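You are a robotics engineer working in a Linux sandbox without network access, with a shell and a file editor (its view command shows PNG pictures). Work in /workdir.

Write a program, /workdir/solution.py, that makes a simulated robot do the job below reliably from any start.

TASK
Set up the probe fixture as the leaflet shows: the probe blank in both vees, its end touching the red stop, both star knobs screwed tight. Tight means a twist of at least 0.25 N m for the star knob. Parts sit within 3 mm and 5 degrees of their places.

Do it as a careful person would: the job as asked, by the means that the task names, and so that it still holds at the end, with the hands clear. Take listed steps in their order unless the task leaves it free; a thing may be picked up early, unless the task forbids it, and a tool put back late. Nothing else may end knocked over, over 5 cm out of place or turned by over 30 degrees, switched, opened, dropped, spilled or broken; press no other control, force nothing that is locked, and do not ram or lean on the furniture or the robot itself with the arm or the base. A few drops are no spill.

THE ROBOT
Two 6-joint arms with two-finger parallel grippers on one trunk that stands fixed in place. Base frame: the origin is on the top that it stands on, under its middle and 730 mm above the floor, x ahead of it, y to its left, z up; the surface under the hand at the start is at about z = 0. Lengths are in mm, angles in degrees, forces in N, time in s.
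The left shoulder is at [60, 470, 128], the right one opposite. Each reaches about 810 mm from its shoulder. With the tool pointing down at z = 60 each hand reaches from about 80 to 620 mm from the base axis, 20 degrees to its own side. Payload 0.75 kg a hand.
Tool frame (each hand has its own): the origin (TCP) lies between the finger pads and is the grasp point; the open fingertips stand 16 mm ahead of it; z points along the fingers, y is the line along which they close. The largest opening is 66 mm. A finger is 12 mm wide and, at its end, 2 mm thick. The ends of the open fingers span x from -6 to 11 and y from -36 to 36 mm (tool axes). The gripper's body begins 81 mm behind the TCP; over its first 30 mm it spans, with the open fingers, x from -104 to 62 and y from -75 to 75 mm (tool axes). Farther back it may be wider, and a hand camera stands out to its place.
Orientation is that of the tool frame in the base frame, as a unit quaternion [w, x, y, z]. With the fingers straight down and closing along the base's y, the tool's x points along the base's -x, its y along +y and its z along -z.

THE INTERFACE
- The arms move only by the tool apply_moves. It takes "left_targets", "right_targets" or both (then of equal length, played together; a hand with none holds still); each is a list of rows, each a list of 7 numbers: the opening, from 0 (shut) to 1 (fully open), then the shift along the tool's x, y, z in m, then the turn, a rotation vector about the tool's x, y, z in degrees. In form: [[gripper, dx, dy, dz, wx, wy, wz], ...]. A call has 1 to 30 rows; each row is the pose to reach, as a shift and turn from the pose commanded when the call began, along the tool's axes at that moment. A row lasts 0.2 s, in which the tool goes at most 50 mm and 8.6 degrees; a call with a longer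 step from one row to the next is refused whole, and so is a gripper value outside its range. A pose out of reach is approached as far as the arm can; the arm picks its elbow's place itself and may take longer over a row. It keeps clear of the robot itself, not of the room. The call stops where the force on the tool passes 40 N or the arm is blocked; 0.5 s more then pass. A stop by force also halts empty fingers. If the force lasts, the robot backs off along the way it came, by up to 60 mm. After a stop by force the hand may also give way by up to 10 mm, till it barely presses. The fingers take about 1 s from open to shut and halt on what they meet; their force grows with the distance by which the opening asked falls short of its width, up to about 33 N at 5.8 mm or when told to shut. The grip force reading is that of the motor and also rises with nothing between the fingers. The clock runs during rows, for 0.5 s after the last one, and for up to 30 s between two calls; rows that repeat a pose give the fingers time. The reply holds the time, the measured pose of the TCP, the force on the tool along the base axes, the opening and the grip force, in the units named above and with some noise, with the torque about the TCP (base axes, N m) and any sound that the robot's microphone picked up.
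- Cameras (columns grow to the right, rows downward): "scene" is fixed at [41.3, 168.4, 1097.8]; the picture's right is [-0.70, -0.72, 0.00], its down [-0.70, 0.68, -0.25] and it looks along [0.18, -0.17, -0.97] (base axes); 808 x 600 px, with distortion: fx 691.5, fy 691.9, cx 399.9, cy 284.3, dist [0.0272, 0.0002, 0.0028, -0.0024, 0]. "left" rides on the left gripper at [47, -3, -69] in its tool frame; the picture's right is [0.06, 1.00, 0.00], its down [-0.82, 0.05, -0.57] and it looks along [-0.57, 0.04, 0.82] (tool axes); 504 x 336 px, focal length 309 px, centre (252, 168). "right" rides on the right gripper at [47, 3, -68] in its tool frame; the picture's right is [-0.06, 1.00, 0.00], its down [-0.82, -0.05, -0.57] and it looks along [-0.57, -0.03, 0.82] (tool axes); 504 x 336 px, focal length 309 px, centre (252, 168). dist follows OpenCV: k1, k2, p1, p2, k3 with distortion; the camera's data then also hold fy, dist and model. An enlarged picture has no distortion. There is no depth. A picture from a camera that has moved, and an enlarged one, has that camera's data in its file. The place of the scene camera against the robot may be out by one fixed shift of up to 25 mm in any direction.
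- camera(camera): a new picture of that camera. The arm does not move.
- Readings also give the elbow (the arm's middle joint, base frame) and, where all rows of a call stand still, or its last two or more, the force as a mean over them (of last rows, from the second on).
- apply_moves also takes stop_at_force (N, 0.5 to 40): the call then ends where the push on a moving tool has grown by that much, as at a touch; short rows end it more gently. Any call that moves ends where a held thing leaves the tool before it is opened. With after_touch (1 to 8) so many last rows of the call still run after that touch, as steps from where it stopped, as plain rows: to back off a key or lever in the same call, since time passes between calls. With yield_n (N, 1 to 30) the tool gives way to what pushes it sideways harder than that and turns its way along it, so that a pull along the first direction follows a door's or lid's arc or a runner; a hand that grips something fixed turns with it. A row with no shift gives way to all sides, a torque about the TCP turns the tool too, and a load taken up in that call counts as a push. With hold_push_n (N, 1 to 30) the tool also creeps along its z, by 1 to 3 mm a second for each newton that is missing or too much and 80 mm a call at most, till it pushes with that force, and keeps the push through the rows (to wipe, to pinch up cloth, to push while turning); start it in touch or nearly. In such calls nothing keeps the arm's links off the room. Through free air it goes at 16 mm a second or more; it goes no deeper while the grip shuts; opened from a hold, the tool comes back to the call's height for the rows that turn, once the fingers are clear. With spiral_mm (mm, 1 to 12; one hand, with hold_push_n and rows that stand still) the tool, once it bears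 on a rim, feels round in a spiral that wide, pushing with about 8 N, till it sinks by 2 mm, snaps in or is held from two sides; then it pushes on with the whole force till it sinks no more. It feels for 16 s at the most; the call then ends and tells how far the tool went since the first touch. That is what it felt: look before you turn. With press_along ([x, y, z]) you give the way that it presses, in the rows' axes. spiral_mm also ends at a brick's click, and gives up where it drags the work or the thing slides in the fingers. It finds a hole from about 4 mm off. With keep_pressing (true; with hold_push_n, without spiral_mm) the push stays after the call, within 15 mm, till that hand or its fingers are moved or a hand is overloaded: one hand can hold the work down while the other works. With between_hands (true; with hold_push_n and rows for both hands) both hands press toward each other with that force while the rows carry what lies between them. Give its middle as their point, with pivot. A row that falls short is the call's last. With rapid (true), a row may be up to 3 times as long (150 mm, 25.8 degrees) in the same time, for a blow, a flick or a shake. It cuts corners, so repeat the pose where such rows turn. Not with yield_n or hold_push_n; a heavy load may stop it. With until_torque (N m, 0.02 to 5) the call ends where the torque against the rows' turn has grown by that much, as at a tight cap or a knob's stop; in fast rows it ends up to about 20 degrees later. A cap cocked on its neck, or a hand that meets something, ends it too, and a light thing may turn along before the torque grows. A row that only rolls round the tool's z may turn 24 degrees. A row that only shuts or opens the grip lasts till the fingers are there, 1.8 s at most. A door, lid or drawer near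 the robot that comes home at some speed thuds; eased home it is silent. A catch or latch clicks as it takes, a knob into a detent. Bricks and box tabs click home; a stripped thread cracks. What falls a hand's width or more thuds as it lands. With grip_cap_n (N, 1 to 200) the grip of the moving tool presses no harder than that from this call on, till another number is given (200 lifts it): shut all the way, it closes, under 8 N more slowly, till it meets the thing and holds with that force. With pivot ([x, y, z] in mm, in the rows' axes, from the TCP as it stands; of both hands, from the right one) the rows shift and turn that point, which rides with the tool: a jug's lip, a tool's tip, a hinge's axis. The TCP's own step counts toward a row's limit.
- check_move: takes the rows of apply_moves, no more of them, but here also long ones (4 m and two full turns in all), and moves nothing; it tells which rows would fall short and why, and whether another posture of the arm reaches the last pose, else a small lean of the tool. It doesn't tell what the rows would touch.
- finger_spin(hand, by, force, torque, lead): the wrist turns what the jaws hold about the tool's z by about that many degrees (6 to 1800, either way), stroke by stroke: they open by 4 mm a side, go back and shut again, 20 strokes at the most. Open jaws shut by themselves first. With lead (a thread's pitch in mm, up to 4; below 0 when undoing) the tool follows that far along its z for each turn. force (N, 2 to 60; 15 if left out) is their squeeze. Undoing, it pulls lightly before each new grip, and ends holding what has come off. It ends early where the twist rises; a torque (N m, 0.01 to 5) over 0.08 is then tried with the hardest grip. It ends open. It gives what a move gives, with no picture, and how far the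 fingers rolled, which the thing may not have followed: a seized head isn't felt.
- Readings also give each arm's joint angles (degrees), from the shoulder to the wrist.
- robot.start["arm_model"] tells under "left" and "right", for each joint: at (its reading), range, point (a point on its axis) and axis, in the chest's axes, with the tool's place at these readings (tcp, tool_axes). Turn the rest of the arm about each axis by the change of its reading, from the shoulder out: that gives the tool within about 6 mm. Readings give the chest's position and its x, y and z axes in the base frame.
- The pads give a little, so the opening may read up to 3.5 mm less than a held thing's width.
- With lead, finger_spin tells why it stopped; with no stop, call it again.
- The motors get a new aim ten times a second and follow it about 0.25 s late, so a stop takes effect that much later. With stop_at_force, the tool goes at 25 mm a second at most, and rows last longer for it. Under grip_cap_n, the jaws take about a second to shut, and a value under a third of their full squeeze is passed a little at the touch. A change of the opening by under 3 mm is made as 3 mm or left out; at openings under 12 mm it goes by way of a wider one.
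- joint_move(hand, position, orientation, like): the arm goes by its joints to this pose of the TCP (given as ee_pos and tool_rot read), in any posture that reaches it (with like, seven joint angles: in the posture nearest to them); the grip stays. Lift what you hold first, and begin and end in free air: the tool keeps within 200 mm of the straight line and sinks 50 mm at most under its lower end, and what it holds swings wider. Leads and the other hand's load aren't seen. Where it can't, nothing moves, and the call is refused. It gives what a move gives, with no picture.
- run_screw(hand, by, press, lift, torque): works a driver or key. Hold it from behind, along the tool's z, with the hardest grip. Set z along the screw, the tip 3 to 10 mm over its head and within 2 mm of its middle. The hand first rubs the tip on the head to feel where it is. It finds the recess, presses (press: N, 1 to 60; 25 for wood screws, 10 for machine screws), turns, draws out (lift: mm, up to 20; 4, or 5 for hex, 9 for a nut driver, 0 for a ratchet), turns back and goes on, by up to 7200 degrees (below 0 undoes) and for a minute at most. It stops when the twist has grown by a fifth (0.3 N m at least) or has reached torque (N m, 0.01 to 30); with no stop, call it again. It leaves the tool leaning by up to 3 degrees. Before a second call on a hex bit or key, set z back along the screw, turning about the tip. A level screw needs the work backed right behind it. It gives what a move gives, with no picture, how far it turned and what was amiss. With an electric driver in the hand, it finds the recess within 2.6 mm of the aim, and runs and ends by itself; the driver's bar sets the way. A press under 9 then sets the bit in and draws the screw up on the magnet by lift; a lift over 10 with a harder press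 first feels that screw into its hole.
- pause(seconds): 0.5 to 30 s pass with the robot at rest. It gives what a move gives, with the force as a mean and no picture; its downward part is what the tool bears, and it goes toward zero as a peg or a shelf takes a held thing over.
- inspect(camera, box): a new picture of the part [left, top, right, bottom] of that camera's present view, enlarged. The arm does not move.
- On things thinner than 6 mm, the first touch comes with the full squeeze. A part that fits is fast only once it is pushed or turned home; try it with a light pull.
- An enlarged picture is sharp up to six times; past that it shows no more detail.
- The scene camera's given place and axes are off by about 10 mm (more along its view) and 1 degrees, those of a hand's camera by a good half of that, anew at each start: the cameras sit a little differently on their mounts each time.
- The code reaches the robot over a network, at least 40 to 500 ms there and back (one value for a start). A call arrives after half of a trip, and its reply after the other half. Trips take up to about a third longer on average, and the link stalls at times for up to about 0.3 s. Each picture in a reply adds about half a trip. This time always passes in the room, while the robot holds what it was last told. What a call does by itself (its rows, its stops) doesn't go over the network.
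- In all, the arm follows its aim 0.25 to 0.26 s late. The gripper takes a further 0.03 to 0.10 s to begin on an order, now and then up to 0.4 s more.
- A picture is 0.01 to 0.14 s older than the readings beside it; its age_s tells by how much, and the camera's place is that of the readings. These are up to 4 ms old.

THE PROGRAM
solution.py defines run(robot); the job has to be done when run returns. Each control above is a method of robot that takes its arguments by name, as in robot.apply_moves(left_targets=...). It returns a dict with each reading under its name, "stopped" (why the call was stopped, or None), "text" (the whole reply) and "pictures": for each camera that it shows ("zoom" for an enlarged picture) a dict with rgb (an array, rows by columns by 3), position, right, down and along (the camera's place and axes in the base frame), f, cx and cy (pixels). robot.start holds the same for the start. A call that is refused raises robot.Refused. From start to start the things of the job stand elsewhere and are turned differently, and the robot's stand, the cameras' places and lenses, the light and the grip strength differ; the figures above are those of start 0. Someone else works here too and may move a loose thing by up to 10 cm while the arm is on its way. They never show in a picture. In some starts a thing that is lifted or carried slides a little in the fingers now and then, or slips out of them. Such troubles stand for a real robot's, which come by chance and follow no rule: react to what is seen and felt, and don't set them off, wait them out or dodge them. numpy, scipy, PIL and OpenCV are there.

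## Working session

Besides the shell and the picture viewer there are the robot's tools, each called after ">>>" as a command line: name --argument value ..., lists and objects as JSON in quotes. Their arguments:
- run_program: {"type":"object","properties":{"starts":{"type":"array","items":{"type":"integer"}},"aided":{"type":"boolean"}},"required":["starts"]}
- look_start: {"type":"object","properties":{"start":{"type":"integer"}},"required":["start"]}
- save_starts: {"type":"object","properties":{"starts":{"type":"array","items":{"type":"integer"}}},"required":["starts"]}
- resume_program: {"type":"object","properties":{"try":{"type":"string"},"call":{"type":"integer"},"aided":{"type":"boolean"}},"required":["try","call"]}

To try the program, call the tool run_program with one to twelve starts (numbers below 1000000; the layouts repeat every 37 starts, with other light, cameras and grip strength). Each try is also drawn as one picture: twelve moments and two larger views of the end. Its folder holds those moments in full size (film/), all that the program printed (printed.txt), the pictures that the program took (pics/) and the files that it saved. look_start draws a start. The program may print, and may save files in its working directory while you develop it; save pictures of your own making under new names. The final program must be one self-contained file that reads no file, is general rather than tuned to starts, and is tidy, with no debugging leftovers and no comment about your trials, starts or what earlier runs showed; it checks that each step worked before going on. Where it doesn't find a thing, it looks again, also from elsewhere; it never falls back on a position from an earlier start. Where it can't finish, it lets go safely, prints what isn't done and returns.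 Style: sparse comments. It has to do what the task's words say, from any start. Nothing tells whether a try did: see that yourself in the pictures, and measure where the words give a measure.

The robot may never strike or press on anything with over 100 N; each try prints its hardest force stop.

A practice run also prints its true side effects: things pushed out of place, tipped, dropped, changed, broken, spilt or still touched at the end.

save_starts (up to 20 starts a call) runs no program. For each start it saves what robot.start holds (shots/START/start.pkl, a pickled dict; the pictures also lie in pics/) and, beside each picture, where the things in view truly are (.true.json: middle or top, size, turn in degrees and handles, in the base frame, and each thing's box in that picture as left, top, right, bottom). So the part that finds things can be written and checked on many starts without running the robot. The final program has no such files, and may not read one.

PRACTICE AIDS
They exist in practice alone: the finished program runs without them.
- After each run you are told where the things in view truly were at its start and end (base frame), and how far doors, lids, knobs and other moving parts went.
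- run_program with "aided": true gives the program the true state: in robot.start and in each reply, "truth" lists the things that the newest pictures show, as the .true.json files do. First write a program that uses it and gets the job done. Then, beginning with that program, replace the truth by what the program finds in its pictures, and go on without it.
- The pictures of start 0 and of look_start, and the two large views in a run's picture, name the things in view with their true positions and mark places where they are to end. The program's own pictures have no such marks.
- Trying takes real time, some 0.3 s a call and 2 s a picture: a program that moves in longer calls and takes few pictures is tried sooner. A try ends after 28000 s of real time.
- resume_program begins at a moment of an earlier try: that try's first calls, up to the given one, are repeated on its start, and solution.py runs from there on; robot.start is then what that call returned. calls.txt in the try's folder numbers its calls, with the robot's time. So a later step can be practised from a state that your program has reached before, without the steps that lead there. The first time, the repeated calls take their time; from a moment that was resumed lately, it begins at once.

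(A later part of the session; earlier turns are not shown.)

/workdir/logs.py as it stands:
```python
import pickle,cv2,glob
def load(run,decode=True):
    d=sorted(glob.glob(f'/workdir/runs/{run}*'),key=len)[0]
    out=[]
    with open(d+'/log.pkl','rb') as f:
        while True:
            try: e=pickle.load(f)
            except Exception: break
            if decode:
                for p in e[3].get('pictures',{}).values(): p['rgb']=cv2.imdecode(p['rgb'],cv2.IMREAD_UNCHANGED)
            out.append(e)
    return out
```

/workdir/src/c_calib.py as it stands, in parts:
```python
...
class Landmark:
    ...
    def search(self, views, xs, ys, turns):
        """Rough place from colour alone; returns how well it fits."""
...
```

```bash
cd /workdir && for s in 0 36; do echo "=== $s"; grep -E "tighten|stroke|turned|seated star" runs/017_start$s/log.txt | cut -c1-230; done
```

```text
=== 0
728|1464   seated star knob [0.27 0.02 0.38] tilt 0.5 [0.82 0.75 0.77 0.82 0.47 0.82]
728|1464 tighten right 300 [  74.89   38.67   60.02   -0.24   81.83 -148.92]
735|1482   stroke [ 0.5  -0.23  1.06] w 38.2 [-0.11, -0.04, -0.05] [0.5, 1.5, 9.5]
736|1488     turned 299 False None [0.02, -0.12, 0.04] [-0.5, -1.0, 2.7] [ 0.26 -0.18 -1.33]
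740|1497   stroke [0.54 0.76 2.77] w 38.6 [-0.11, 0.02, -0.01] [1.8, 3.7, 0.4]
741|1503     turned 299 False None [-0.06, -0.02, 0.05] [0.2, 2.3, -8.7] [-0.37  1.26  2.28]
745|1512   stroke [ 0.4  -0.32  0.76] w 38.2 [0.05, 0.01, -0.02] [-0.9, -1.6, 3.7]
746|1518     turned 299 False None [0.16, -0.08, 0.07] [0.3, -3.6, 0.5] [ 0.47 -1.49 -3.33]
750|1526   stroke [0.6  0.76 2.45] w 38.2 [0.08, 0.16, -0.02] [0.9, 3.2, -1.4]
751|1532     turned 299 False None [0.02, -0.11, 0.07] [-1.1, -0.9, -10.2] [-0.42  1.2   2.37]
755|1541   stroke [-0.17 -1.09 -0.83] w 38.6 [-0.07, -0.08, 0.02] [-0.7, -1.0, 4.9]
756|1547     turned 299 False None [0.12, -0.11, 0.06] [-0.3, -2.8, 3.7] [ 0.7  -1.28 -2.13]
760|1555   stroke [0.23 0.28 1.17] w 37.8 [0.08, 0.08, -0.02] [-0.7, -3.3, -5.1]
761|1561     turned 299 False None [-0.06, -0.05, 0.06] [-0.4, 2.5, -4.0] [-0.06  0.67  0.77]
765|1570   stroke [ 0.13 -0.11  0.66] w 38.6 [-0.04, 0.11, -0.02] [1.6, 3.3, 9.4]
766|1576     turned 299 False None [0.07, 0.08, 0.06] [0.2, 2.8, 7.5] [ 0.36 -0.15 -0.74]
770|1585   stroke [-0.43  0.15  0.77] w 38.6 [0.19, 0.0, -0.03] [-1.9, -7.1, 0.1]
771|1588     turned 89 False stopped in row 9 (right hand): the torque grew by the amount asked; the commanded pose is now the measured one [-0.04, -0.06, -0.2] [1.5, 4.0, 6.9] [0.02 0.1  0.68]
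776|1597   stroke [ 0.29 -0.61 -1.13] w 38.6 [-0.09, -0.03, 0.05] [0.8, 4.3, 0.4]
777|1603     turned 31 True stopped in row 15 (right hand): the torque grew by the amount asked; the commanded pose is now the measured one [-0.03, 0.08, -0.33] [0.3, 1.1, 1.6] [-0.07 -0.24 -1.23]
784|1614   seated star knob [-0.05  0.12 -0.21] tilt 0.5 [0.9  0.81 0.73 0.84 0.52 0.9 ]
814|1669   seated star knob [-0.12  0.28  0.29] tilt 0.8 [0.86 0.85 0.83 0.55 0.49 0.86]
814|1669 tighten left 300 [ -58.95   17.99   93.59   -1.77   67.93 -148.2 ]
821|1686   stroke [ 1.68 -0.22  0.03] w 37.8 [0.11, 0.1, -0.05] [-0.5, 0.0, 7.8]
822|1692     turned 299 False None [0.09, -0.01, 0.0] [1.0, -0.9, 4.8] [ 0.62 -0.21 -2.75]
826|1701   stroke [-0.37  0.89 -2.93] w 38.6 [-0.12, 0.02, 0.02] [-0.1, 0.7, -7.3]
827|1707     turned 300 False None [0.01, -0.2, 0.05] [-0.6, -0.8, -5.5] [-0.73  0.33 -2.16]
831|1716   stroke [ 1.1  -0.12  0.83] w 38.2 [0.19, 0.02, 0.05] [-0.6, -1.6, 8.2]
832|1722     turned 299 False None [0.09, 0.01, 0.04] [0.1, -2.7, -0.3] [ 0.62 -0.52 -0.41]
836|1730   stroke [ 0.94  0.11 -0.11] w 38.2 [-0.1, -0.07, 0.02] [-0.4, 0.1, -5.2]
837|1737     turned 300 False None [0.16, -0.01, 0.03] [0.8, -2.1, -6.4] [ 0.44 -0.1  -0.4 ]
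841|1745   stroke [ 1.02 -1.36 -0.4 ] w 38.2 [-0.07, -0.02, -0.04] [-3.8, 4.8, 0.9]
842|1752     turned 299 False None [0.32, -0.24, -0.03] [-1.3, 1.3, -0.1] [ 1.8  -1.39 -1.43]
846|1760   stroke [ 0.75 -0.86 -1.28] w 37.8 [0.17, 0.33, 0.04] [2.0, -6.0, -0.1]
847|1766     turned 299 False None [0.22, -0.15, 0.06] [3.5, -5.1, -3.7] [ 0.44 -0.26 -1.81]
851|1775   stroke [ 0.81 -1.53  0.01] w 38.6 [-0.12, 0.28, 0.05] [-3.3, 5.0, 1.7]
852|1781     turned 299 False None [0.33, -0.13, 0.02] [-1.9, 1.9, -0.3] [ 1.78 -0.97 -1.06]
856|1790   stroke [ 0.94 -1.39 -0.7 ] w 38.2 [0.14, 0.27, -0.01] [1.6, -5.5, -0.9]
857|1793     turned 96 False stopped in row 9 (left hand): the torque grew by the amount asked; the commanded pose is now the measured one [0.08, 0.04, -0.2] [1.0, -1.3, -1.0] [-1.24  0.27 -1.1 ]
862|1800   stroke [-0.99  0.29 -0.29] w 38.2 [-0.18, -0.22, 0.05] [-1.7, 2.3, -4.7]
863|1807     turned 32 True stopped in row 15 (left hand): the torque grew by the amount asked; the commanded pose is now the measured one [0.19, 0.08, -0.05] [0.2, 0.4, 0.1] [-0.21  0.06  0.36]
870|1818   seated star knob [-0.25  0.08  0.45] tilt 0.4 [0.89 0.89 0.88 0.85 0.68 0.89]
=== 36
867|1448   seated star knob [-0.22  0.36 -0.11] tilt 0.9 [0.88 0.87 0.86 0.47 0.47 0.88]
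867|1448 tighten left 300 [ -57.27   19.93   90.01    2.72   68.52 -149.77]
874|1462   stroke [ 0.17 -0.02 -0.34] w 38.8 [0.16, 0.11, 0.05] [0.0, -0.9, 9.4]
875|1468     turned 300 False None [0.06, -0.15, 0.0] [0.8, -1.7, 1.3] [-0.02  0.12 -3.64]
879|1475   stroke [-1.13  0.88 -0.89] w 38.4 [0.04, 0.06, -0.03] [0.8, -1.9, -4.6]
880|1481     turned 299 False None [0.07, -0.02, 0.07] [-2.1, 1.1, -5.0] [-0.5   0.21 -0.5 ]
884|1488   stroke [ 0.41 -0.84  1.74] w 38.2 [-0.1, 0.0, 0.01] [-0.4, 0.5, 4.2]
885|1494     turned 300 False None [0.36, -0.18, 0.07] [0.9, -1.4, 2.1] [ 1.07 -0.48  0.26]
889|1501   stroke [-0.36 -1.14  0.68] w 38.9 [0.14, 0.0, 0.0] [1.4, -4.1, -0.4]
890|1507     turned 300 False None [0.31, 0.04, 0.08] [2.1, -5.5, 0.0] [ 1.07 -0.35  0.18]
894|1514   stroke [-0.71 -0.48  0.81] w 38.2 [-0.11, -0.23, -0.07] [-3.2, 6.4, 0.5]
895|1520     turned 299 False None [0.37, -0.03, 0.04] [-0.9, 2.5, 4.7] [ 0.51 -0.35 -0.6 ]
899|1527   stroke [-1.18 -0.47 -0.61] w 38.8 [0.08, 0.34, -0.04] [3.9, -6.4, 0.1]
900|1533     turned 299 False None [0.18, -0.09, 0.03] [5.8, -7.5, -3.6] [-0.52  0.31 -1.33]
904|1540   stroke [-1.16  0.86 -1.42] w 38.8 [-0.15, 0.19, -0.02] [-2.8, 6.9, 0.4]
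905|1546     turned 300 False None [0.11, -0.13, 0.03] [-3.2, 3.6, 0.4] [ 0.1  -0.22 -2.61]
909|1553   stroke [-0.57 -1.03 -0.42] w 38.2 [0.0, 0.08, 0.03] [4.7, -6.9, -4.5]
910|1556     turned 98 False stopped in row 10 (left hand): the torque grew by the amount asked; the commanded pose is now the measured one [-0.2, 0.02, -0.3] [-1.3, 0.6, -0.6] [-0.39  0.03 -1.22]
915|1562   stroke [-0.13 -0.32  0.55] w 38.8 [0.02, -0.17, -0.01] [-0.2, -1.3, 0.2]
916|1565     turned 8 True stopped in row 5 (left hand): the torque grew by the amount asked; the commanded pose is now the measured one [-0.07, -0.15, -0.06] [-0.4, -0.3, 0.1] [-0.28 -0.32  0.71]
923|1574   seated star knob [0.11 0.03 0.15] tilt 0.2 [0.86 0.84 0.78 0.84 0.45 0.48]
959|1638   seated star knob [-0.25  0.15  0.48] tilt 0.7 [0.91 0.9  0.66 0.59 0.9  0.91]
959|1638 tighten left 300 [ -48.36   33.2    68.15    2.77   77.11 -149.81]
966|1652   stroke [ 0.65 -0.24  1.42] w 38.4 [0.0, -0.02, 0.01] [-0.1, 0.3, 7.2]
967|1658     turned 300 False None [-0.01, 0.06, 0.04] [0.2, -0.3, 2.3] [ 0.67 -0.29  0.03]
971|1665   stroke [ 1.24 -1.17  0.83] w 38.1 [0.02, -0.08, 0.05] [0.5, -2.7, -4.8]
972|1671     turned 299 False None [0.26, -0.02, 0.06] [-0.2, 0.5, -7.3] [ 1.46 -0.3   1.13]
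976|1678   stroke [ 1.05 -0.34  1.42] w 38.9 [0.03, 0.18, 0.05] [2.8, -3.4, 3.3]
977|1684     turned 299 False None [-0.14, 0.04, 0.05] [4.2, -2.4, 0.5] [-0.02  0.05 -0.98]
981|1691   stroke [ 1.01 -0.96  0.63] w 38.1 [0.02, 0.03, -0.01] [-2.7, 1.9, 2.6]
982|1697     turned 299 False None [0.37, 0.02, 0.08] [-0.2, -0.2, 1.6] [ 1.54 -0.48 -0.88]
986|1704   stroke [-0.36 -0.77  0.21] w 38.6 [-0.02, 0.15, 0.02] [5.8, -3.9, -2.5]
987|1710     turned 299 False None [0.12, -0.08, 0.03] [5.2, -6.5, -5.6] [ 0.25 -0.13 -0.63]
991|1717   stroke [1.3  1.9  0.72] w 38.8 [-0.04, -0.23, -0.04] [-7.7, 5.8, 0.5]
992|1723     turned 299 False None [0.24, -0.08, 0.07] [-8.9, 6.1, 0.1] [-0.47  0.12 -0.56]
996|1730   stroke [ 1.89 -0.21  0.95] w 38.2 [0.11, 0.32, 0.01] [6.0, -5.6, -0.6]
997|1736     turned 299 False None [0.05, -0.02, 0.02] [7.0, -7.1, -7.9] [ 1.42 -0.35 -0.04]
1001|1743   stroke [ 0.41 -0.17  2.79] w 38.9 [0.23, -0.01, 0.03] [-0.1, -1.1, 9.1]
1002|1747     turned 99 False stopped in row 10 (left hand): the torque grew by the amount asked; the commanded pose is now the measured one [-0.17, 0.07, -0.22] [1.2, -1.5, 2.1] [-0.25  0.12  1.57]
1007|1753   stroke [ 0.43 -0.62  0.33] w 38.6 [0.03, 0.12, 0.02] [-1.2, 0.5, 7.3]
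1008|1760     turned 35 True stopped in row 17 (left hand): the torque grew by the amount asked; the commanded pose is now the measured one [-0.1, -0.14, -0.21] [0.7, -0.3, 3.7] [-0.83 -1.34 -0.23]
1015|1770   seated star knob [0.   0.23 0.35] tilt 0.3 [0.83 0.81 0.82 0.81 0.62 0.81]
```

```bash
cd /workdir && grep -h SOUND runs/017_*/log.txt | head; for s in 0 1 4 9 10 14 22 28 30 32 34 36; do echo "=== $s"; grep -E "examine|near 40" runs/017_start$s/log.txt | python -c "
import sys,re
for l in sys.stdin:
    m=re.search(r'(score|share) ([\d.]+)',l)
    if float(m.group(2))<0.5: print('  ',l.strip()[:150])
"; grep -c missed runs/017_start$s/log.txt; done; cat tmp/q9.py
```

```text
=== 0
   315|658 examine height setter [ 328.72 -210.8    28.99] moved [-15.33   2.51   2.42] tilt 38 score 0.00 T18
   334|706   near 40 [-0.01  0.01 -0.11] share 0.44
   499|1041 examine probe blank [397.21 363.43  30.48] moved [ 0.17  0.25 -0.56] tilt 90 score 0.37 T3
   501|1048 examine probe blank [397.04 363.97  30.53] moved [ 0.01  0.79 -0.51] tilt 90 score 0.48 T3
   538|1116   near 40 [-1.86 -1.16 -0.43] share 0.29
0
=== 1
   475|808 examine probe blank [442.91 375.41  30.96] moved [-0.58  4.16 -0.22] tilt 90 score 0.48 T4
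   480|820   near 40 [ 0.09 -0.35 -0.05] share 0.46
0
=== 4
0
=== 9
   107|228   near 40 [ 0.07 -0.01  0.19] share 0.46
   439|746   near 40 [0.14 0.04 0.18] share 0.40
   475|802 examine probe blank [376.48 383.91  30.7 ] moved [-0.56  1.69 -0.36] tilt 90 score 0.36 T1
   477|809 examine probe blank [376.63 382.72  30.62] moved [-0.41  0.5  -0.43] tilt 90 score 0.46 T2
3
=== 10
   107|254   near 40 [ 0.06  0.02 -0.01] share 0.48
   173|372   near 40 [-0.11  0.13  0.06] share 0.47
   262|539 examine vee block [456.93 410.09  18.15] moved [-0.51  0.26  0.58] tilt 23 score 0.48 T2
   305|634   near 40 [-0.01 -0.09 -0.04] share 0.39
   473|976 examine probe blank [401.54 365.16  26.48] moved [ 1.17  5.31 -4.26] tilt 92 score 0.46 T6
0
=== 14
   200|334 examine dowel pin [191.3  435.91  13.8 ] moved [6.84 4.26 9.83] tilt 109 score 0.38 T11
   202|341 examine dowel pin [184.53 434.32   6.98] moved [0.06 2.68 3.  ] tilt 106 score 0.41 T3
   206|348 examine dowel pin [207.21 335.07  17.61] moved [-5.99  0.15  4.76] tilt 65 score 0.34 T96
   208|355 examine dowel pin [210.78 330.71  11.46] moved [-2.42 -4.21 -1.39] tilt 90 score 0.29 T91
   212|363 examine dowel pin [211.6  352.81  18.78] moved [-1.04  4.39  6.02] tilt 123 score 0.33 T83
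   214|371 examine dowel pin [210.65 332.93  23.99] moved [ -1.98 -15.49  11.23] tilt 0 score 0.27 T91
   252|443 examine dowel pin [189.85 435.69  12.36] moved [5.61 1.08 8.2 ] tilt 72 score 0.37 T9
   280|498   near 40 [ 0.   -0.07  0.11] share 0.47
0
=== 22
0
=== 28
   104|201 examine dowel pin [210.46 357.12  23.57] moved [-0.34  0.12 -0.18] tilt 0 score 0.37 T1
   210|356 examine dowel pin [196.39 270.66  12.83] moved [-2.95  5.88 -0.3 ] tilt 90 score 0.31 T88
   212|360 examine dowel pin [193.69 270.78  13.19] moved [-5.65  6.    0.06] tilt 90 score 0.37 T89
   216|368 examine dowel pin [195.82 255.75  18.14] moved [-3.48  6.79  5.  ] tilt 65 score 0.36 T91
   218|373 examine dowel pin [198.55 262.19  11.31] moved [-0.75 13.23 -1.83] tilt 89 score 0.25 T93
   222|381 examine dowel pin [199.34 269.25  12.98] moved [  1.46 -17.49   0.15] tilt 90 score 0.29 T89
   224|386 examine dowel pin [199.33 276.56  12.92] moved [  1.45 -10.19   0.09] tilt 90 score 0.25 T82
   345|584 examine vee block [315.7   66.74  30.76] moved [-17.01   2.39  19.48] tilt 82 score 0.01 T103
   651|1065 examine washer [283.29   4.03  33.71] moved [22.5  -0.16  9.67] tilt 67 score 0.34 T122
   654|1074 examine washer [280.71  14.81  31.14] moved [19.93 10.62  7.09] tilt 68 score 0.16 T129
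0
=== 30
   194|355 examine dowel pin [501.76 305.87  23.94] moved [-1.43 -6.41  0.01] tilt 56 score 0.16 T215
   196|361 examine dowel pin [497.66 304.61  22.24] moved [-5.52 -7.67 -1.69] tilt 29 score 0.08 T211
   200|371 examine dowel pin [193.97 340.75  22.11] moved [-3.65 -6.85  9.14] tilt 120 score 0.40 T55
   203|381 examine dowel pin [197.46 363.16  11.11] moved [-0.17 15.56 -1.86] tilt 91 score 0.32 T57
   207|388 examine dowel pin [307.02 247.67  15.84] moved [ -2.7  -15.02 -16.3 ] tilt 74 score 0.00 T64
   243|454 examine dowel pin [508.53 364.    17.88] moved [-3.84 -7.93 11.11] tilt 9 score 0.24 T229
   245|460 examine dowel pin [510.32 354.06  16.2 ] moved [ -2.06 -17.87   9.44] tilt 35 score 0.26 T229
   249|467 examine dowel pin [507.14 371.76   7.91] moved [-3.86 14.6   0.8 ] tilt 90 score 0.28 T228
   251|472 examine dowel pin [507.12 371.83   8.12] moved [-3.88 14.68  1.01] tilt 90 score 0.26 T228
   255|479 examine dowel pin [511.95 353.36  16.19] moved [-7.64 -1.21  3.31] tilt 40 score 0.25 T230
   257|484 examine dowel pin [506.65 349.28  20.97] moved [-12.95  -5.3    8.09] tilt 90 score 0.32 T224
   294|552 examine dowel pin [ 241.04 -351.41   22.77] moved [-0.96  5.51 -4.95] tilt 6 score 0.28 T467
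   297|563 examine dowel pin [ 241.45 -350.43   22.85] moved [-0.56  6.5  -4.87] tilt 4 score 0.19 T466
   301|571 examine dowel pin [ 197.75 -227.98   11.43] moved [ 0.55  5.95 -1.49] tilt 90 score 0.32 T345
   303|576 examine dowel pin [ 197.9  -239.95   12.91] moved [ 0.71 -6.02 -0.01] tilt 90 score 0.28 T357
   307|584 examine dowel pin [ 194.79 -263.04   15.92] moved [-1.12 14.2   5.22] tilt 90 score 0.38 T380
   309|590 examine dowel pin [ 194.96 -276.26   18.28] moved [-0.95  0.97  7.57] tilt 0 score 0.27 T393
   380|714 examine vee block [505.12 337.7   10.97] moved [ 1.53 24.86  0.14] tilt 0 score 0.10 T26
   491|908   near 40 [-0.08  0.    0.16] share 0.32
   597|1097   near 40 [0.02 0.03 0.11] share 0.30
   633|1160   near 40 [ 0.02  0.03 -0.02] share 0.47
1
=== 32
   169|300 examine dowel pin [298.64 390.71  35.12] moved [ 5.6  -7.67 20.  ] tilt 49 score 0.25 T53
   171|305 examine dowel pin [292.2  397.92  15.84] moved [-0.84 -0.47  0.73] tilt 5 score 0.23 T51
   175|317 examine dowel pin [210.77 461.71   6.4 ] moved [ 0.01 -0.1   2.06] tilt 90 score 0.30 T102
   178|329 examine dowel pin [210.8  465.     7.92] moved [0.04 3.19 3.58] tilt 90 score 0.18 T105
   182|337 examine dowel pin [319.97 378.23  12.95] moved [-11.42   4.55  -3.79] tilt 90 score 0.07 T70
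   186|344 examine dowel pin [196.52 256.    13.28] moved [-1.82  5.83  0.29] tilt 90 score 0.33 T56
   188|350 examine dowel pin [196.5  258.68  13.42] moved [-1.85  8.51  0.43] tilt 90 score 0.30 T57
0
=== 34
   533|984 examine strap clamp [ 221.14 -232.29   11.66] moved [-1.71  1.8   6.6 ] tilt 82 score 0.33 T4
   535|989 examine strap clamp [ 221.2  -232.16   11.57] moved [-1.65  1.93  6.5 ] tilt 98 score 0.34 T4
   550|1024 examine strap clamp [ 223.79 -234.09    6.88] moved [ 1.23 -0.48  2.67] tilt 176 score 0.45 T4
   552|1029 examine strap clamp [ 220.84 -238.7    12.19] moved [-1.72 -5.09  7.99] tilt 81 score 0.33 T6
   567|1065 examine strap clamp [ 221.77 -231.1     3.33] moved [-0.93  2.23 -1.02] tilt 2 score 0.28 T9
   569|1070 examine strap clamp [ 222.92 -225.51    9.83] moved [0.22 7.82 5.49] tilt 171 score 0.33 T9
   604|1144 examine strap clamp [ 222.64 -226.34   10.83] moved [0.03 7.01 0.27] tilt 37 score 0.47 T8
0
=== 36
   149|275   near 40 [0.07 0.05 0.09] share 0.49
   208|363 examine dowel pin [306.08 430.03  23.8 ] moved [-0.57 -0.01 -0.  ] tilt 0 score 0.48 T3
   268|457 examine vee block [337.36 431.77  19.43] moved [-12.66   0.33   2.6 ] tilt 76 score 0.05 T31
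   274|472 examine vee block [502.71 252.23  17.65] moved [-0.45 -0.32  6.59] tilt 62 score 0.22 T4
   278|480 examine vee block [354.83 429.38  40.26] moved [-0.35 13.86  2.53] tilt 50 score 0.07 T30
   314|548 examine vee block [495.54 247.23  29.91] moved [-10.17  -6.1   16.79] tilt 73 score 0.19 T17
   316|552 examine vee block [496.6  252.03  21.9 ] moved [-9.11 -1.31  8.78] tilt 74 score 0.22 T11
   320|559 examine vee block [506.2  251.77  12.59] moved [ 16.66   5.55 -10.23] tilt 19 score 0.32 T4
   322|564 examine vee block [502.64 251.65  18.44] moved [13.11  5.42 -4.37] tilt 50 score 0.25 T4
   326|572 examine vee block [286.28  57.05  56.59] moved [ -6.24  -4.35 -14.26] tilt 82 score 0.30 T13
   328|580 examine vee block [297.68  62.54  57.03] moved [  5.16   1.14 -13.83] tilt 97 score 0.24 T2
   365|649 examine vee block [295.57  37.27  70.91] moved [ 0.74 -3.79 -3.4 ] tilt 94 score 0.37 T22
   367|654 examine vee block [300.14  52.96  74.19] moved [ 5.3  11.9  -0.12] tilt 79 score 0.24 T9
   404|727 examine vee block [504.64 252.7   17.41] moved [-0.32 -0.08  0.87] tilt 35 score 0.33 T2
   406|732 examine vee block [504.83 252.68  17.16] moved [-0.13 -0.1   0.62] tilt 35 score 0.44 T2
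   409|736   near 40 [ 0.05 -0.02 -0.14] share 0.32
   472|835   near 40 [ 0.05 -0.06 -0.11] share 0.48
   928|1584 examine star knob [ 395.49 -441.4    14.15] moved [ 0.67 -0.11 -0.95] tilt 52 score 0.49 T999
2
import sys,glob,os,pickle; sys.path.insert(0,'/workdir')
from logs import load
exec(open('/workdir/solution.py').read())
for d in sorted(glob.glob('/workdir/runs/*')):
    run=os.path.basename(d)
    if not os.path.exists(d+'/log.pkl'): continue
    try: L=[e for e in load(run,False) if not e[1].startswith('note')]
    except Exception as x: continue
    st=L[0][3]
    if 'arm_model' not in st: continue
    ch={s:Chain(st['arm_model'][s],np.array(st['chest position'])) for s in('left','right')}
    best={}
    for e in L[1:]:
        t=e[3].get('text','')
        if 'left_tool_rot' not in e[3]: continue
        for side in ch:
            q=ch[side].inverse(read_pose(e[3],side)); o=ch[side].overhang(q)
            if o>best.get(side,(-99,))[0]: best[side]=(round(o),q[:3].round())
        for l in t.split('\n'):
            if 'leant' in l or 'touched' in l or 'struck' in l:
                side='left' if 'left' in l else 'right'
                q=ch[side].inverse(read_pose(e[3],side))
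                print('   ',run,e[0],l[:70],q.round(),'over %.0f'%ch[side].overhang(q),e[3][side+'_elbow'])
    if int(run[:3])>=7 and int(run.split('start')[1].split('_')[0])%37 in (11,16,24,28,32,35): print(run,best)
```

```bash
cd /workdir && cat src/f_terrain.py src/e_parts.py
```

```text
def slab(x, y, length, width, height):
    return block(length, [(-width / 2, height), (width / 2, height)]), frame(p=[x, y, 0])


LABEL_TOP = BOARD_TOP + 0.2
FURNISHINGS = {
    "left": [slab(-70, 0, 26, 180, 17), slab(-117, 0, 13, 86, LABEL_TOP), slab(80, -55, 26, 9, 32), slab(80, 55, 26, 9, 32)],
    "right": [slab(90, 0, 26, 180, 23), slab(-117, 0, 13, 86, LABEL_TOP), slab(14.5, -30, 7, 7, 17), slab(5, -89, 7, 7, 17),
              slab(-78, -60, 12, 12, 17), slab(-78, -100, 12, 12, 17)],
    "plate": [slab(0, 0, 260, 130, PLATE_TOP)] + [(turned([(4, 0), (4, STUD_TOP - 1), (3, STUD_TOP)]), on_plate(x, y, 0)) for x, y in STUDS]}
LEAFLET = block(430, [(0, 2), (132, 285), (150, 285)])
ARM_FOOT, ARM_COLUMN, POLE = turned([(102, 0), (102, 20)]), turned([(62, 0), (62, 130)]), turned([(50, 0), (50, 40), (25, 40), (25, 400)])


class Terrain:
    """Heights of all that stands on the table, on a grid; floor holds those of the flat tops alone."""

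    CELL, CORNER, SIZE = 2.0, np.array([-160.0, -700.0]), (480, 700)

    def __init__(self, marks, things):
        self.floor = np.zeros(self.SIZE, np.float32)
        for mark in marks:
            self.floor[mark.covers(self.grid())] = mark.top
        self.height, self.fixed, self.grown = self.floor.copy(), things, {}
        for shape, T in things:
            self.add(shape, T)

    @classmethod
    def grid(cls):
        xy = (np.indices(cls.SIZE).transpose(1, 2, 0) + 0.5) * cls.CELL + cls.CORNER
        return np.concatenate([xy, np.zeros((*cls.SIZE, 1))], -1)

    def cells(self, X):
        ij = np.clip(((X[..., :2] - self.CORNER) / self.CELL).astype(int), 0, np.array(self.SIZE) - 1)
        return ij[..., 0], ij[..., 1]

    def add(self, shape, T):
        X = apply(T, shape.skin)
        for d in ((-0.7, -0.7, 0), (-0.7, 0.7, 0), (0.7, -0.7, 0), (0.7, 0.7, 0)):
            np.maximum.at(self.height, self.cells(X + d), X[:, 2].astype(np.float32))

    def with_parts(self, parts):
        other = copy.copy(self)
        other.height, other.grown = self.height.copy(), {}
        flat = [part for part in parts if part.seat is not None and not part.kind.round]
        for part in flat:
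            other.add(part.kind.shape, part.T)
        other.floor = np.where(other.height > self.height, other.height, self.floor)
        for part in parts:
            if part not in flat:
                other.add(part.kind.shape, part.T)
        return other

    def under(self, X, margin=0):
        """The greatest height within a margin round each point."""
        if margin not in self.grown:
            size = 2 * round(margin / self.CELL) + 1
            self.grown[margin] = cv2.dilate(self.height, cv2.getStructuringElement(cv2.MORPH_ELLIPSE, (size, size)))
        return self.grown[margin][self.cells(X)]

    def hides(self, eye, X):
        way = (eye - X) / np.linalg.norm(eye - X, axis=1, keepdims=True)
        P = X + np.r_[1.2, 3:80:3][:, None, None] * way
        return (P[..., 2] < self.under(P) - 0.5).any(0)

    def plain(self, view):
        """Where a picture shows none of the big fixed things."""
        if view.plain is None:
            mask = np.ones(view.hidden.shape, np.uint8)
            for X in [apply(T, shape.skin[::1 + len(shape.skin) // 1500]) for shape, T in self.fixed if shape.radius > 30]:
                X = X[(X - view.eye) @ view.T[:3, 2] > 15]
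                if len(X):
                    cv2.fillConvexPoly(mask, cv2.convexHull(np.round(view.project(X)).astype(np.int32)), 0)
            view.plain = cv2.erode(mask, np.ones((7, 7), np.uint8))
        return view.plain


def ground_map(views, colour):
    """For each cell of the table, the share of the pictures that show that colour there."""
    X = Terrain.grid()
    total, seen = np.zeros((2, *Terrain.SIZE), np.float32)
    for view in views:
        near = np.linalg.norm(X - view.eye, axis=-1) < 520
        uv = view.project(X[near])
        clear, t = view.clear(uv), view.tones(uv)
        total[near] += clear * colour(t) * (t[:, 0] > 3.5)
        seen[near] += clear
    return total / (seen + 0.3)


def find_leaflet(terrain, paper, mat):
    """The pose of the leaflet, from its white lower margin."""
    ys = np.arange(-210, 211, 10)
    inside = [(5, y, 0) for y in ys]
    outside = [(-5, y, 0) for y in ys] + [(x, y, 0) for x in (4, 8, 12, 16) for y in (-222, 222)]
    places = np.stack(np.meshgrid(np.arange(420, 620, 2), np.arange(-180, 180, 4), 0), -1).reshape(-1, 3)
    best, evidence = (-np.inf,), paper - mat
    for turn in range(-10, 11):
        a, b = (evidence[terrain.cells(places[:, None] + X @ rot([0, 0, turn]).T)].sum(1) for X in (inside, outside))
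        best = max(best, ((a - b).max(), (a - b).argmax(), turn))
    return frame(rot([0, 0, best[2] - 90]), places[best[1]])


def turns(v):
    return Rotation.from_rotvec(v, degrees=True).as_matrix().astype(np.float32)


def spaced(p, score, gap, count):
    """Indices of the best points that keep a gap between them."""
    order, keep = np.argsort(-score), []
    while len(order) and len(keep) < count:
        keep.append(order[0])
        order = order[np.linalg.norm(p[order] - p[order[0]], axis=1) > gap]
    return np.array(keep, int)


class Search:
    """Looks for parts of one kind in some pictures. A guess is a rotation and the place of the part's middle.

    The part's colour counts only by the share doubt where a fixed thing may have given it.
    """

    def __init__(self, kind, views, terrain=None, doubt=1.0):
        self.kind, self.shape, self.views, self.terrain = kind, kind.shape, views, terrain
        self.colours = [kind.colour(tones(view.rgb) - view.rig.mat).astype(np.float32) for view in views]
        if doubt < 1:
            self.colours = [np.where(terrain.plain(view), c, doubt * c) for view, c in zip(views, self.colours)]
        self.random = np.random.default_rng(int(views[-1].rgb.sum()))

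    def rate(self, R, p, tolerance):
        """How well each guess meets the pictures' edges, and how well their colours."""
        edges, hue, seen, topped = np.zeros((4, len(p)), np.float32)
        middle, n = self.shape.centre.astype(np.float32), self.shape.sketches.shape[1] // 2
        crowns = self.shape.crowns[(R[:, 2] @ SIDES.T).argmax(1)]
        for view, colour in zip(self.views, self.colours):
            d, axes = (view.eye - p).astype(np.float32), view.T[:3, :3].astype(np.float32)
            height, width = view.hidden.shape
            off = np.abs(view.project(p) - view.centre) - self.shape.radius * view.f / 200
            i = np.flatnonzero((off < view.centre).all(1) & ((d * d).sum(1) < 400 ** 2))
            side = ((d[i, None] @ R[i])[:, 0] @ SIDES.T).argmax(1)
            c = (np.concatenate([self.shape.sketches[side], crowns[i]], 1) - middle) @ (R[i].transpose(0, 2, 1) @ axes) - (d[i] @ axes)[:, None]
            scale = view.f / np.maximum(c[..., 2], 1)
            u, v = (c[..., k] * scale + np.float32(view.centre[k] + 0.5) for k in (0, 1))
            way = np.round(np.arctan2(u[:, n:2 * n] - u[:, :n], v[:, :n] - v[:, n:2 * n]) * (8 / np.pi)).astype(int) % 8
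            at = np.clip(v, 0, height - 1).astype(int) * width + np.clip(u, 0, width - 1).astype(int)
            clear = (view.hidden.ravel()[at] == 0) & (u > 1) & (u < width - 1) & (v > 1) & (v < height - 1)
            gap = view.edge_gaps().ravel()[way * (height * width) + at[:, :n]] / np.minimum(8 * np.hypot(1.3, tolerance * scale[:, :1]), 255)
            edges[i] += (np.maximum(1 - gap * gap, 0) * clear[:, :n]).mean(1)
            seen[i] += clear[:, :n].mean(1)
            hue[i] += (colour.ravel()[at[:, 2 * n:]] * clear[:, 2 * n:]).mean(1)
            topped[i] += clear[:, 2 * n:].mean(1)
        return edges / (seen + 0.7), hue / (topped + 0.5)

    def merit(self, R, p, tolerance):
        if len(p) > 2000:
            return np.concatenate([self.merit(R[k:k + 2000], p[k:k + 2000], tolerance) for k in range(0, len(p), 2000)])
        edges, hue = self.rate(R, p, tolerance)
        if self.terrain is None:
            return edges
        X = self.shape.extremes @ R.transpose(0, 2, 1) + p[:, None]
        sunk = ramp((self.terrain.floor[self.terrain.cells(X)] - X[..., 2]).max(1), 1.5, 5) * (np.abs(R[:, 2, 2]) < 0.99)
        sunk = np.maximum(sunk, ramp(X[..., 2].min(1), -1, -3))
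        buried = ramp(self.terrain.under(p) - p[:, 2], -1.5, 1) * ((R[:, 2, 2] < 0.97) | (self.kind not in RINGED))
        return edges + 0.6 * hue - 0.5 * buried - 0.2 * sunk

    def guesses(self, ground, count):
        """Guesses in all ways of resting, wherever the pictures agree on the part's colour."""
        found = []
        ground = ground + UP * self.terrain.floor[self.terrain.cells(ground)][:, None]
        feet = np.concatenate([ground + UP * lift for lift in {0, self.kind.lift}])
        for k, rest in enumerate(self.kind.rests):
            z = (self.shape.corners - self.shape.centre) @ rest[2]
            own, seen = np.zeros((2, len(feet)))
            for view, colour in zip(self.views, self.colours):
                uv = view.project(feet + UP * (np.ptp(z) - 1))
                clear = view.clear(uv)
                own, seen = own + clear * remap(colour, uv), seen + clear
            weight = np.maximum(own / (seen + 0.7) - 0.2, 0) ** 3 + 1e-6 * (seen > 0) + 1e-10
            n = count // (2 + k)
            tilt = self.random.normal(0, min(14, 600 / self.shape.radius), (n, 3)) * [1, 1, 0] * (self.random.random((n, 1)) < 0.35)
            p = feet[evenly(weight, n)] + self.random.normal(0, 1, (n, 3)) * [1, 1, 0] + UP * (0.15 * np.linalg.norm(tilt, axis=1)[:, None] - z.min())
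            yaw, spin = (turns(self.random.uniform(0, most, (n, 1)) * UP) for most in (360, 360 * self.kind.round))
            found.append((turns(tilt) @ yaw @ rest.astype(np.float32) @ spin, p))
        return joined(found)

    def refine(self, R, p, keep, freedom=np.ones(6)):
        """Breeds the best guesses toward the pictures."""
        def marks(R, p):
            return np.hstack([p, 4 * R[:, 2, 2:], 3 * R[:, :2, 1] * (self.kind is STRAP)])

        best = spaced(marks(R, p), self.merit(R, p, 4), 5, keep)
        for tolerance, share in ((3.5, 1), (3, 0.75), (2.4, 0.6), (1.8, 0.5), (1.3, 0.4), (1, 0.35), (0.7, 0.3)):
            n, brood = len(best), 40
            d = (self.random.random((n * brood, 6)) < 0.5) * self.random.normal(0, 0.6 * tolerance, (n * brood, 6)) * freedom
            d[::brood] = 0
            R, p = turns(d[:, :3] * 57 / self.shape.radius) @ R[best].repeat(brood, 0), p[best].repeat(brood, 0) + d[:, 3:]
            merit = self.merit(R, p, tolerance)
            best = merit.reshape(n, brood).argmax(1) + brood * np.arange(n)
            best = best[spaced(marks(R[best], p[best]), merit[best], 4, max(1, int(keep * share)))]
        return [frame(r, c - r @ self.shape.centre) for r, c in zip(Rotation.from_matrix(R[best]).as_matrix(), p[best])]

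    def as_guesses(self, poses):
        poses = np.reshape(poses, (-1, 4, 4))
        return poses[:, :3, :3].astype(np.float32), poses[:, :3, :3] @ self.shape.centre + poses[:, :3, 3]

    def near(self, T):
        return [view for view in self.views if np.linalg.norm(view.eye - apply(T, self.shape.centre)) < 400]

    def judged(self, T):
        """A part with that pose, scored from 0 to 1 by how sure it is."""
        X = apply(T, self.shape.skin[evenly(np.linalg.norm(self.shape.area, axis=1), 300)])
        floating = ramp((X[:, 2] - self.terrain.under(X, 4)).min(), 3, 6)
        sunk = ramp(np.mean(X[:, 2] < self.terrain.under(X) - 1.5), 0.12, 0.3) * (abs(T[2, 2]) < 0.99)
        printed = np.mean(np.abs(self.terrain.under(X, 2) - LABEL_TOP) < 0.1) > 0.7 and abs(T[2, 2]) < 0.5 and self.kind is PIN
        hue = self.rate(*self.as_guesses(T), 0.5)[1][0]
        share, length = support(self.shape, T, self.near(T), self.terrain.hides)
        score = share * ramp(hue, -0.15, 0.55) * (1 - 0.5 * max(floating, sunk, 0.8 * printed)) * (0.92 if self.kind.rested(T, 0) is None else 1)
        return Part(self.kind, T, score, (score - 0.3) * length)

    def polished(self, T):
        T = fitted(self.kind, T, self.near(T), self.terrain, (2.5, 1.5, 1))
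        if self.kind is BLANK:
            slid = np.array([shifted(T, T[:3, 2] * d) for d in np.arange(-120, 120, 1.5)])
            T = fitted(self.kind, slid[self.merit(*self.as_guesses(slid), 1.2).argmax()], self.near(T), self.terrain, (3, 1.5, 1))
        return self.judged(T)

    def find(self, ground, count, seeds=()):
        """Likely parts over some points of the table, best first."""
        parts = [self.polished(T) for T in self.refine(*joined([self.guesses(ground, count), self.as_guesses(seeds)]), int(count ** 0.5 / 2.5))]
        best = spaced(np.array([part.centre for part in parts]), np.array([part.evidence for part in parts]), max(8, 0.6 * self.shape.radius), 10)
        return sorted((parts[k] for k in best), key=lambda part: -part.score)


def fitted(kind, T, views, terrain, reaches=(2, 1.2, 0.8, 0.6)):
    """The pose of a part on the table, set flat on what it rests on where the pictures allow."""
    T = fit_pose(kind.shape, T, views, reaches, information(5, 5, 8, 3, 3, 3), terrain.hides)
    flat = kind.rested(T, terrain.floor[terrain.cells(apply(T, kind.shape.centre))])
    if flat is None:
        return T
    flat = fit_pose(kind.shape, flat, views, reaches[-2:], information(0.02, 0.02, 8, 3, 3, 0.3), terrain.hides)
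    return flat if support(kind.shape, flat, views, terrain.hides)[0] > 0.85 * support(kind.shape, T, views, terrain.hides)[0] else T


FULL_WIDTH = 66.0
FINGERTIP = np.array([3.4, 0.0, 16.0])


def spun(count):
    return [frame(rot([0, 0, 360 * k / count])) for k in range(count)]


def either_end(length):
    return spun(24) + [frame(rot([0, 180, 0]), [0, 0, length]) @ T for T in spun(24)]


def on_plate(x, y, z, R=None):
    return frame(R, [x, y, PLATE_TOP + z])


def both_ways(*angles):
    return sorted({sign * a for a in angles for sign in (-1, 1)})


class Kind:
    """A kind of part.

    likenesses: motions that leave it as it was. rests: turns in which it stays on a flat top, with the risk of leaving it so.
    holds: rows of the point between the pads, the grip's turn, the width there, and depths behind the fingertips.
    entry: the height over its seat at which its point meets its mate. lift: how high the boards may hold it.
    """

    LEANS = both_ways(0, 10, 20, 30, 40, 45, 50, 60, 75, 90, 105, 120, 130, 135, 140, 150, 165, 180)[1:]

    def __init__(self, name, side, colour, shape, likenesses, rests, holds, seats, entry, point=(0, 0, 0), lift=0):
        self.name, self.side, self.colour, self.shape, self.seats, self.entry = name, side, colour, shape, seats, entry
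        self.likenesses, self.point, self.lift = np.array(likenesses), np.array(point, float), lift
        self.round = len(likenesses) > 2
        self.rests, self.risks = [rot(turn) for turn, _ in rests], [risk for _, risk in rests]
        rows = [(frame(rot(turn), at) @ frame(rot([0, 180 - lean, 0])) @ frame(p=[0, 0, depth] - FINGERTIP), width, 0.3 * k, at)
                for at, turn, width, depths in holds for lean in self.LEANS for k, depth in enumerate(depths)]
        self.grasps, self.widths, self.flaws, self.pinches = (np.array(column, float) for column in zip(*rows))

    def lowest(self, T):
        return apply(T, self.shape.corners)[:, 2].min()

    def rolls(self, T):
        return self.round and abs(T[2, 2]) < 0.9

    def levelled(self, T):
        """The same place; a round part that lies is spun until its x axis is level."""
        up = T[2, :3]
        if not self.round or abs(up[2]) > 0.995:
            return T
        return T @ frame(rot([0, 0, azimuth(up) - 90]))

    def rested(self, T, floor):
        """The nearest way to rest on a floor, if the pose is that but for the error of measuring."""
        ups = np.array([R[2] @ L[:3, :3] for R in self.rests for L in self.likenesses]) @ self.levelled(T)[:3, :3].T
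        up = ups[ups[:, 2].argmax()]
        if angle_between(up, UP) > min(7, 130 / self.shape.radius):
            return None
        T = nudged(T, np.r_[np.degrees(np.cross(up, UP)), 0, 0, 0], apply(T, self.shape.centre))
        gap = min((self.lowest(T) - floor - lift for lift in (0, self.lift)), key=abs)
        return shifted(T, -gap * UP) if abs(gap) < 2 + self.shape.radius / 50 else T


UPRIGHT, LYING, INVERTED, ON_SIDE = (0, 0, 0), (90, 0, 0), (180, 0, 0), (0, 90, 0)
ACROSS = [(0, 0, 90), (0, 0, -90)]
SPIGOT = [(3.2, 0), (4, 0.8), (4, 12)]
STRAP_SEAT, THREAD_START = 23.3, 46.0
WASHER_SEAT, KNOB_SEAT = STRAP_SEAT + 11, STRAP_SEAT + 15
BLANK_LENGTH, BLANK_CHAMFER, STOP_RADIUS = 200.0, 0.7, 9.95

PIN = Kind("dowel pin", "left", is_polished, turned([(3.2, 0), (3.95, 0.8), (3.95, 29.2), (3.2, 30)]), either_end(30),
           [(UPRIGHT, 0.5), (LYING, 2)], [((0, 0, 23), UPRIGHT, 8, (4, 2, 0.5, -0.7, -2.2))],
           [on_plate(x, y, -14) for x, y in HOLES[:4]], 14)
VEE = Kind("vee block", "left", is_steel,
           block(28.1, [(-26, 22), (-3.45, 22), (0, 18.5), (3.45, 22), (26, 22)], [(-17, 5.05), (17, 5.05)]), spun(2),
           [(UPRIGHT, 0), (ON_SIDE, 0), (LYING, 0.5), (INVERTED, 0)],
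           [((0, 0, 13), turn, 28, (5, 2)) for turn in ACROSS] + [((0, 0, 13), UPRIGHT, 52, (5, 2))],
           [on_plate(x, -25, 0) for x in (-50, 50)], 16)
SETTER = Kind("height setter", "right", is_brass, turned([*SPIGOT, (12, 12), (12, 26.7), (6.9, 26.7), (6.9, 34.4)]), spun(24),
              [(UPRIGHT, 1.5), (LYING, 2), (INVERTED, 0)], [((0, 0, 21), UPRIGHT, 24, (4, 2))], [on_plate(*HOLES[4], -12)], 12)
STOP = Kind("end stop", "right", is_red, turned([*SPIGOT, (STOP_RADIUS, 12), (STOP_RADIUS, 42.9), (8.8, 44)]), spun(24),
            [(UPRIGHT, 1.5), (LYING, 2), (INVERTED, 0)], [((0, 0, 30), UPRIGHT, 20, (6, 4, 2))], [on_plate(*HOLES[5], -12)], 12)
POST = Kind("heel post", "right", is_black, turned([*SPIGOT, (7.9, 12), (7.9, 35.3), (2.95, 35.3), (2.95, 42.5), (2.2, 43.3)]), spun(24),
            [(UPRIGHT, 1.5), (LYING, 2)], [((0, 0, 25), UPRIGHT, 16, (6, 4, 2))], [on_plate(x, y, -12) for x, y in HOLES[6:]], 12)
BLANK = Kind("probe blank", "left", is_polished, turned([(2, BLANK_CHAMFER), (2, BLANK_LENGTH - BLANK_CHAMFER)]), either_end(BLANK_LENGTH),
             [(LYING, 2)], [(BLANK_LENGTH / 2 * UP, UPRIGHT, 4, (4, 1.2))],
             [on_plate(HOLES[5][0] - STOP_RADIUS - BLANK_LENGTH, -25, 21.3, rot(ON_SIDE))], 3, BLANK_LENGTH / 2 * UP, lift=20)
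STRAP = Kind("strap clamp", "right", is_blue, block(21.8, [(-44.9, 4.4), (-23, 11), (44.9, 11)], [(4, 4.4), (35.7, 3.8)]), spun(1),
             [(UPRIGHT, 0), (INVERTED, 0), (ON_SIDE, 0), ((0, -90, 0), 0), ((-90, 0, 0), 2)],
             [((0, 4, 6), turn, 22, (3, 1)) for turn in ACROSS] + [((0, 0, 5.5), (turn, 0, 0), 11, (3,)) for turn in (-90, 90)],
             [on_plate(x, y - 4, STRAP_SEAT) for x, y in STUDS], STUD_TOP - STRAP_SEAT, (0, 4, 0))
WASHER = Kind("washer", "right", is_steel, turned([(10.8, 0), (10.8, 4)], [(4.6, 4)]), spun(24),
              [(UPRIGHT, 0)], [((0, 0, 2), UPRIGHT, 22, (3, 1.2, 0))],
              [on_plate(x, y, WASHER_SEAT) for x, y in STUDS], STUD_TOP - WASHER_SEAT, lift=8)
KNOB = Kind("star knob", "right", is_black,
            turned([(8.9, 0), (8.9, 9.5), (14, 9.5, 0.9), (19.9, 12.7, 2.2), (19.9, 22.6, 2.2), (16.4, 25, 1.5)], [(6.6, 25), (4.7, 25), (4.7, 0), (8.8, 0)], 7),
            spun(24), [(UPRIGHT, 0), ((45, 0, 0), 1), (LYING, 4), (INVERTED, 0)], [((0, 0, 18), UPRIGHT, 40, (6, 3))],
            [on_plate(x, y, THREAD_START) for x, y in STUDS], STUD_TOP - THREAD_START)
STEPS = [PIN, VEE, SETTER, STOP, POST, BLANK, STRAP, WASHER, KNOB]
RINGED = STRAP, WASHER, KNOB


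class Part:
    def __init__(self, kind, T, score=0.0, evidence=0.0):
        self.kind, self.T, self.score, self.evidence = kind, T, score, evidence
        self.seat, self.views, self.shunned, self.favour = None, [], [], 0.0

    @property
    def centre(self):
        return apply(self.T, self.kind.shape.centre)
```

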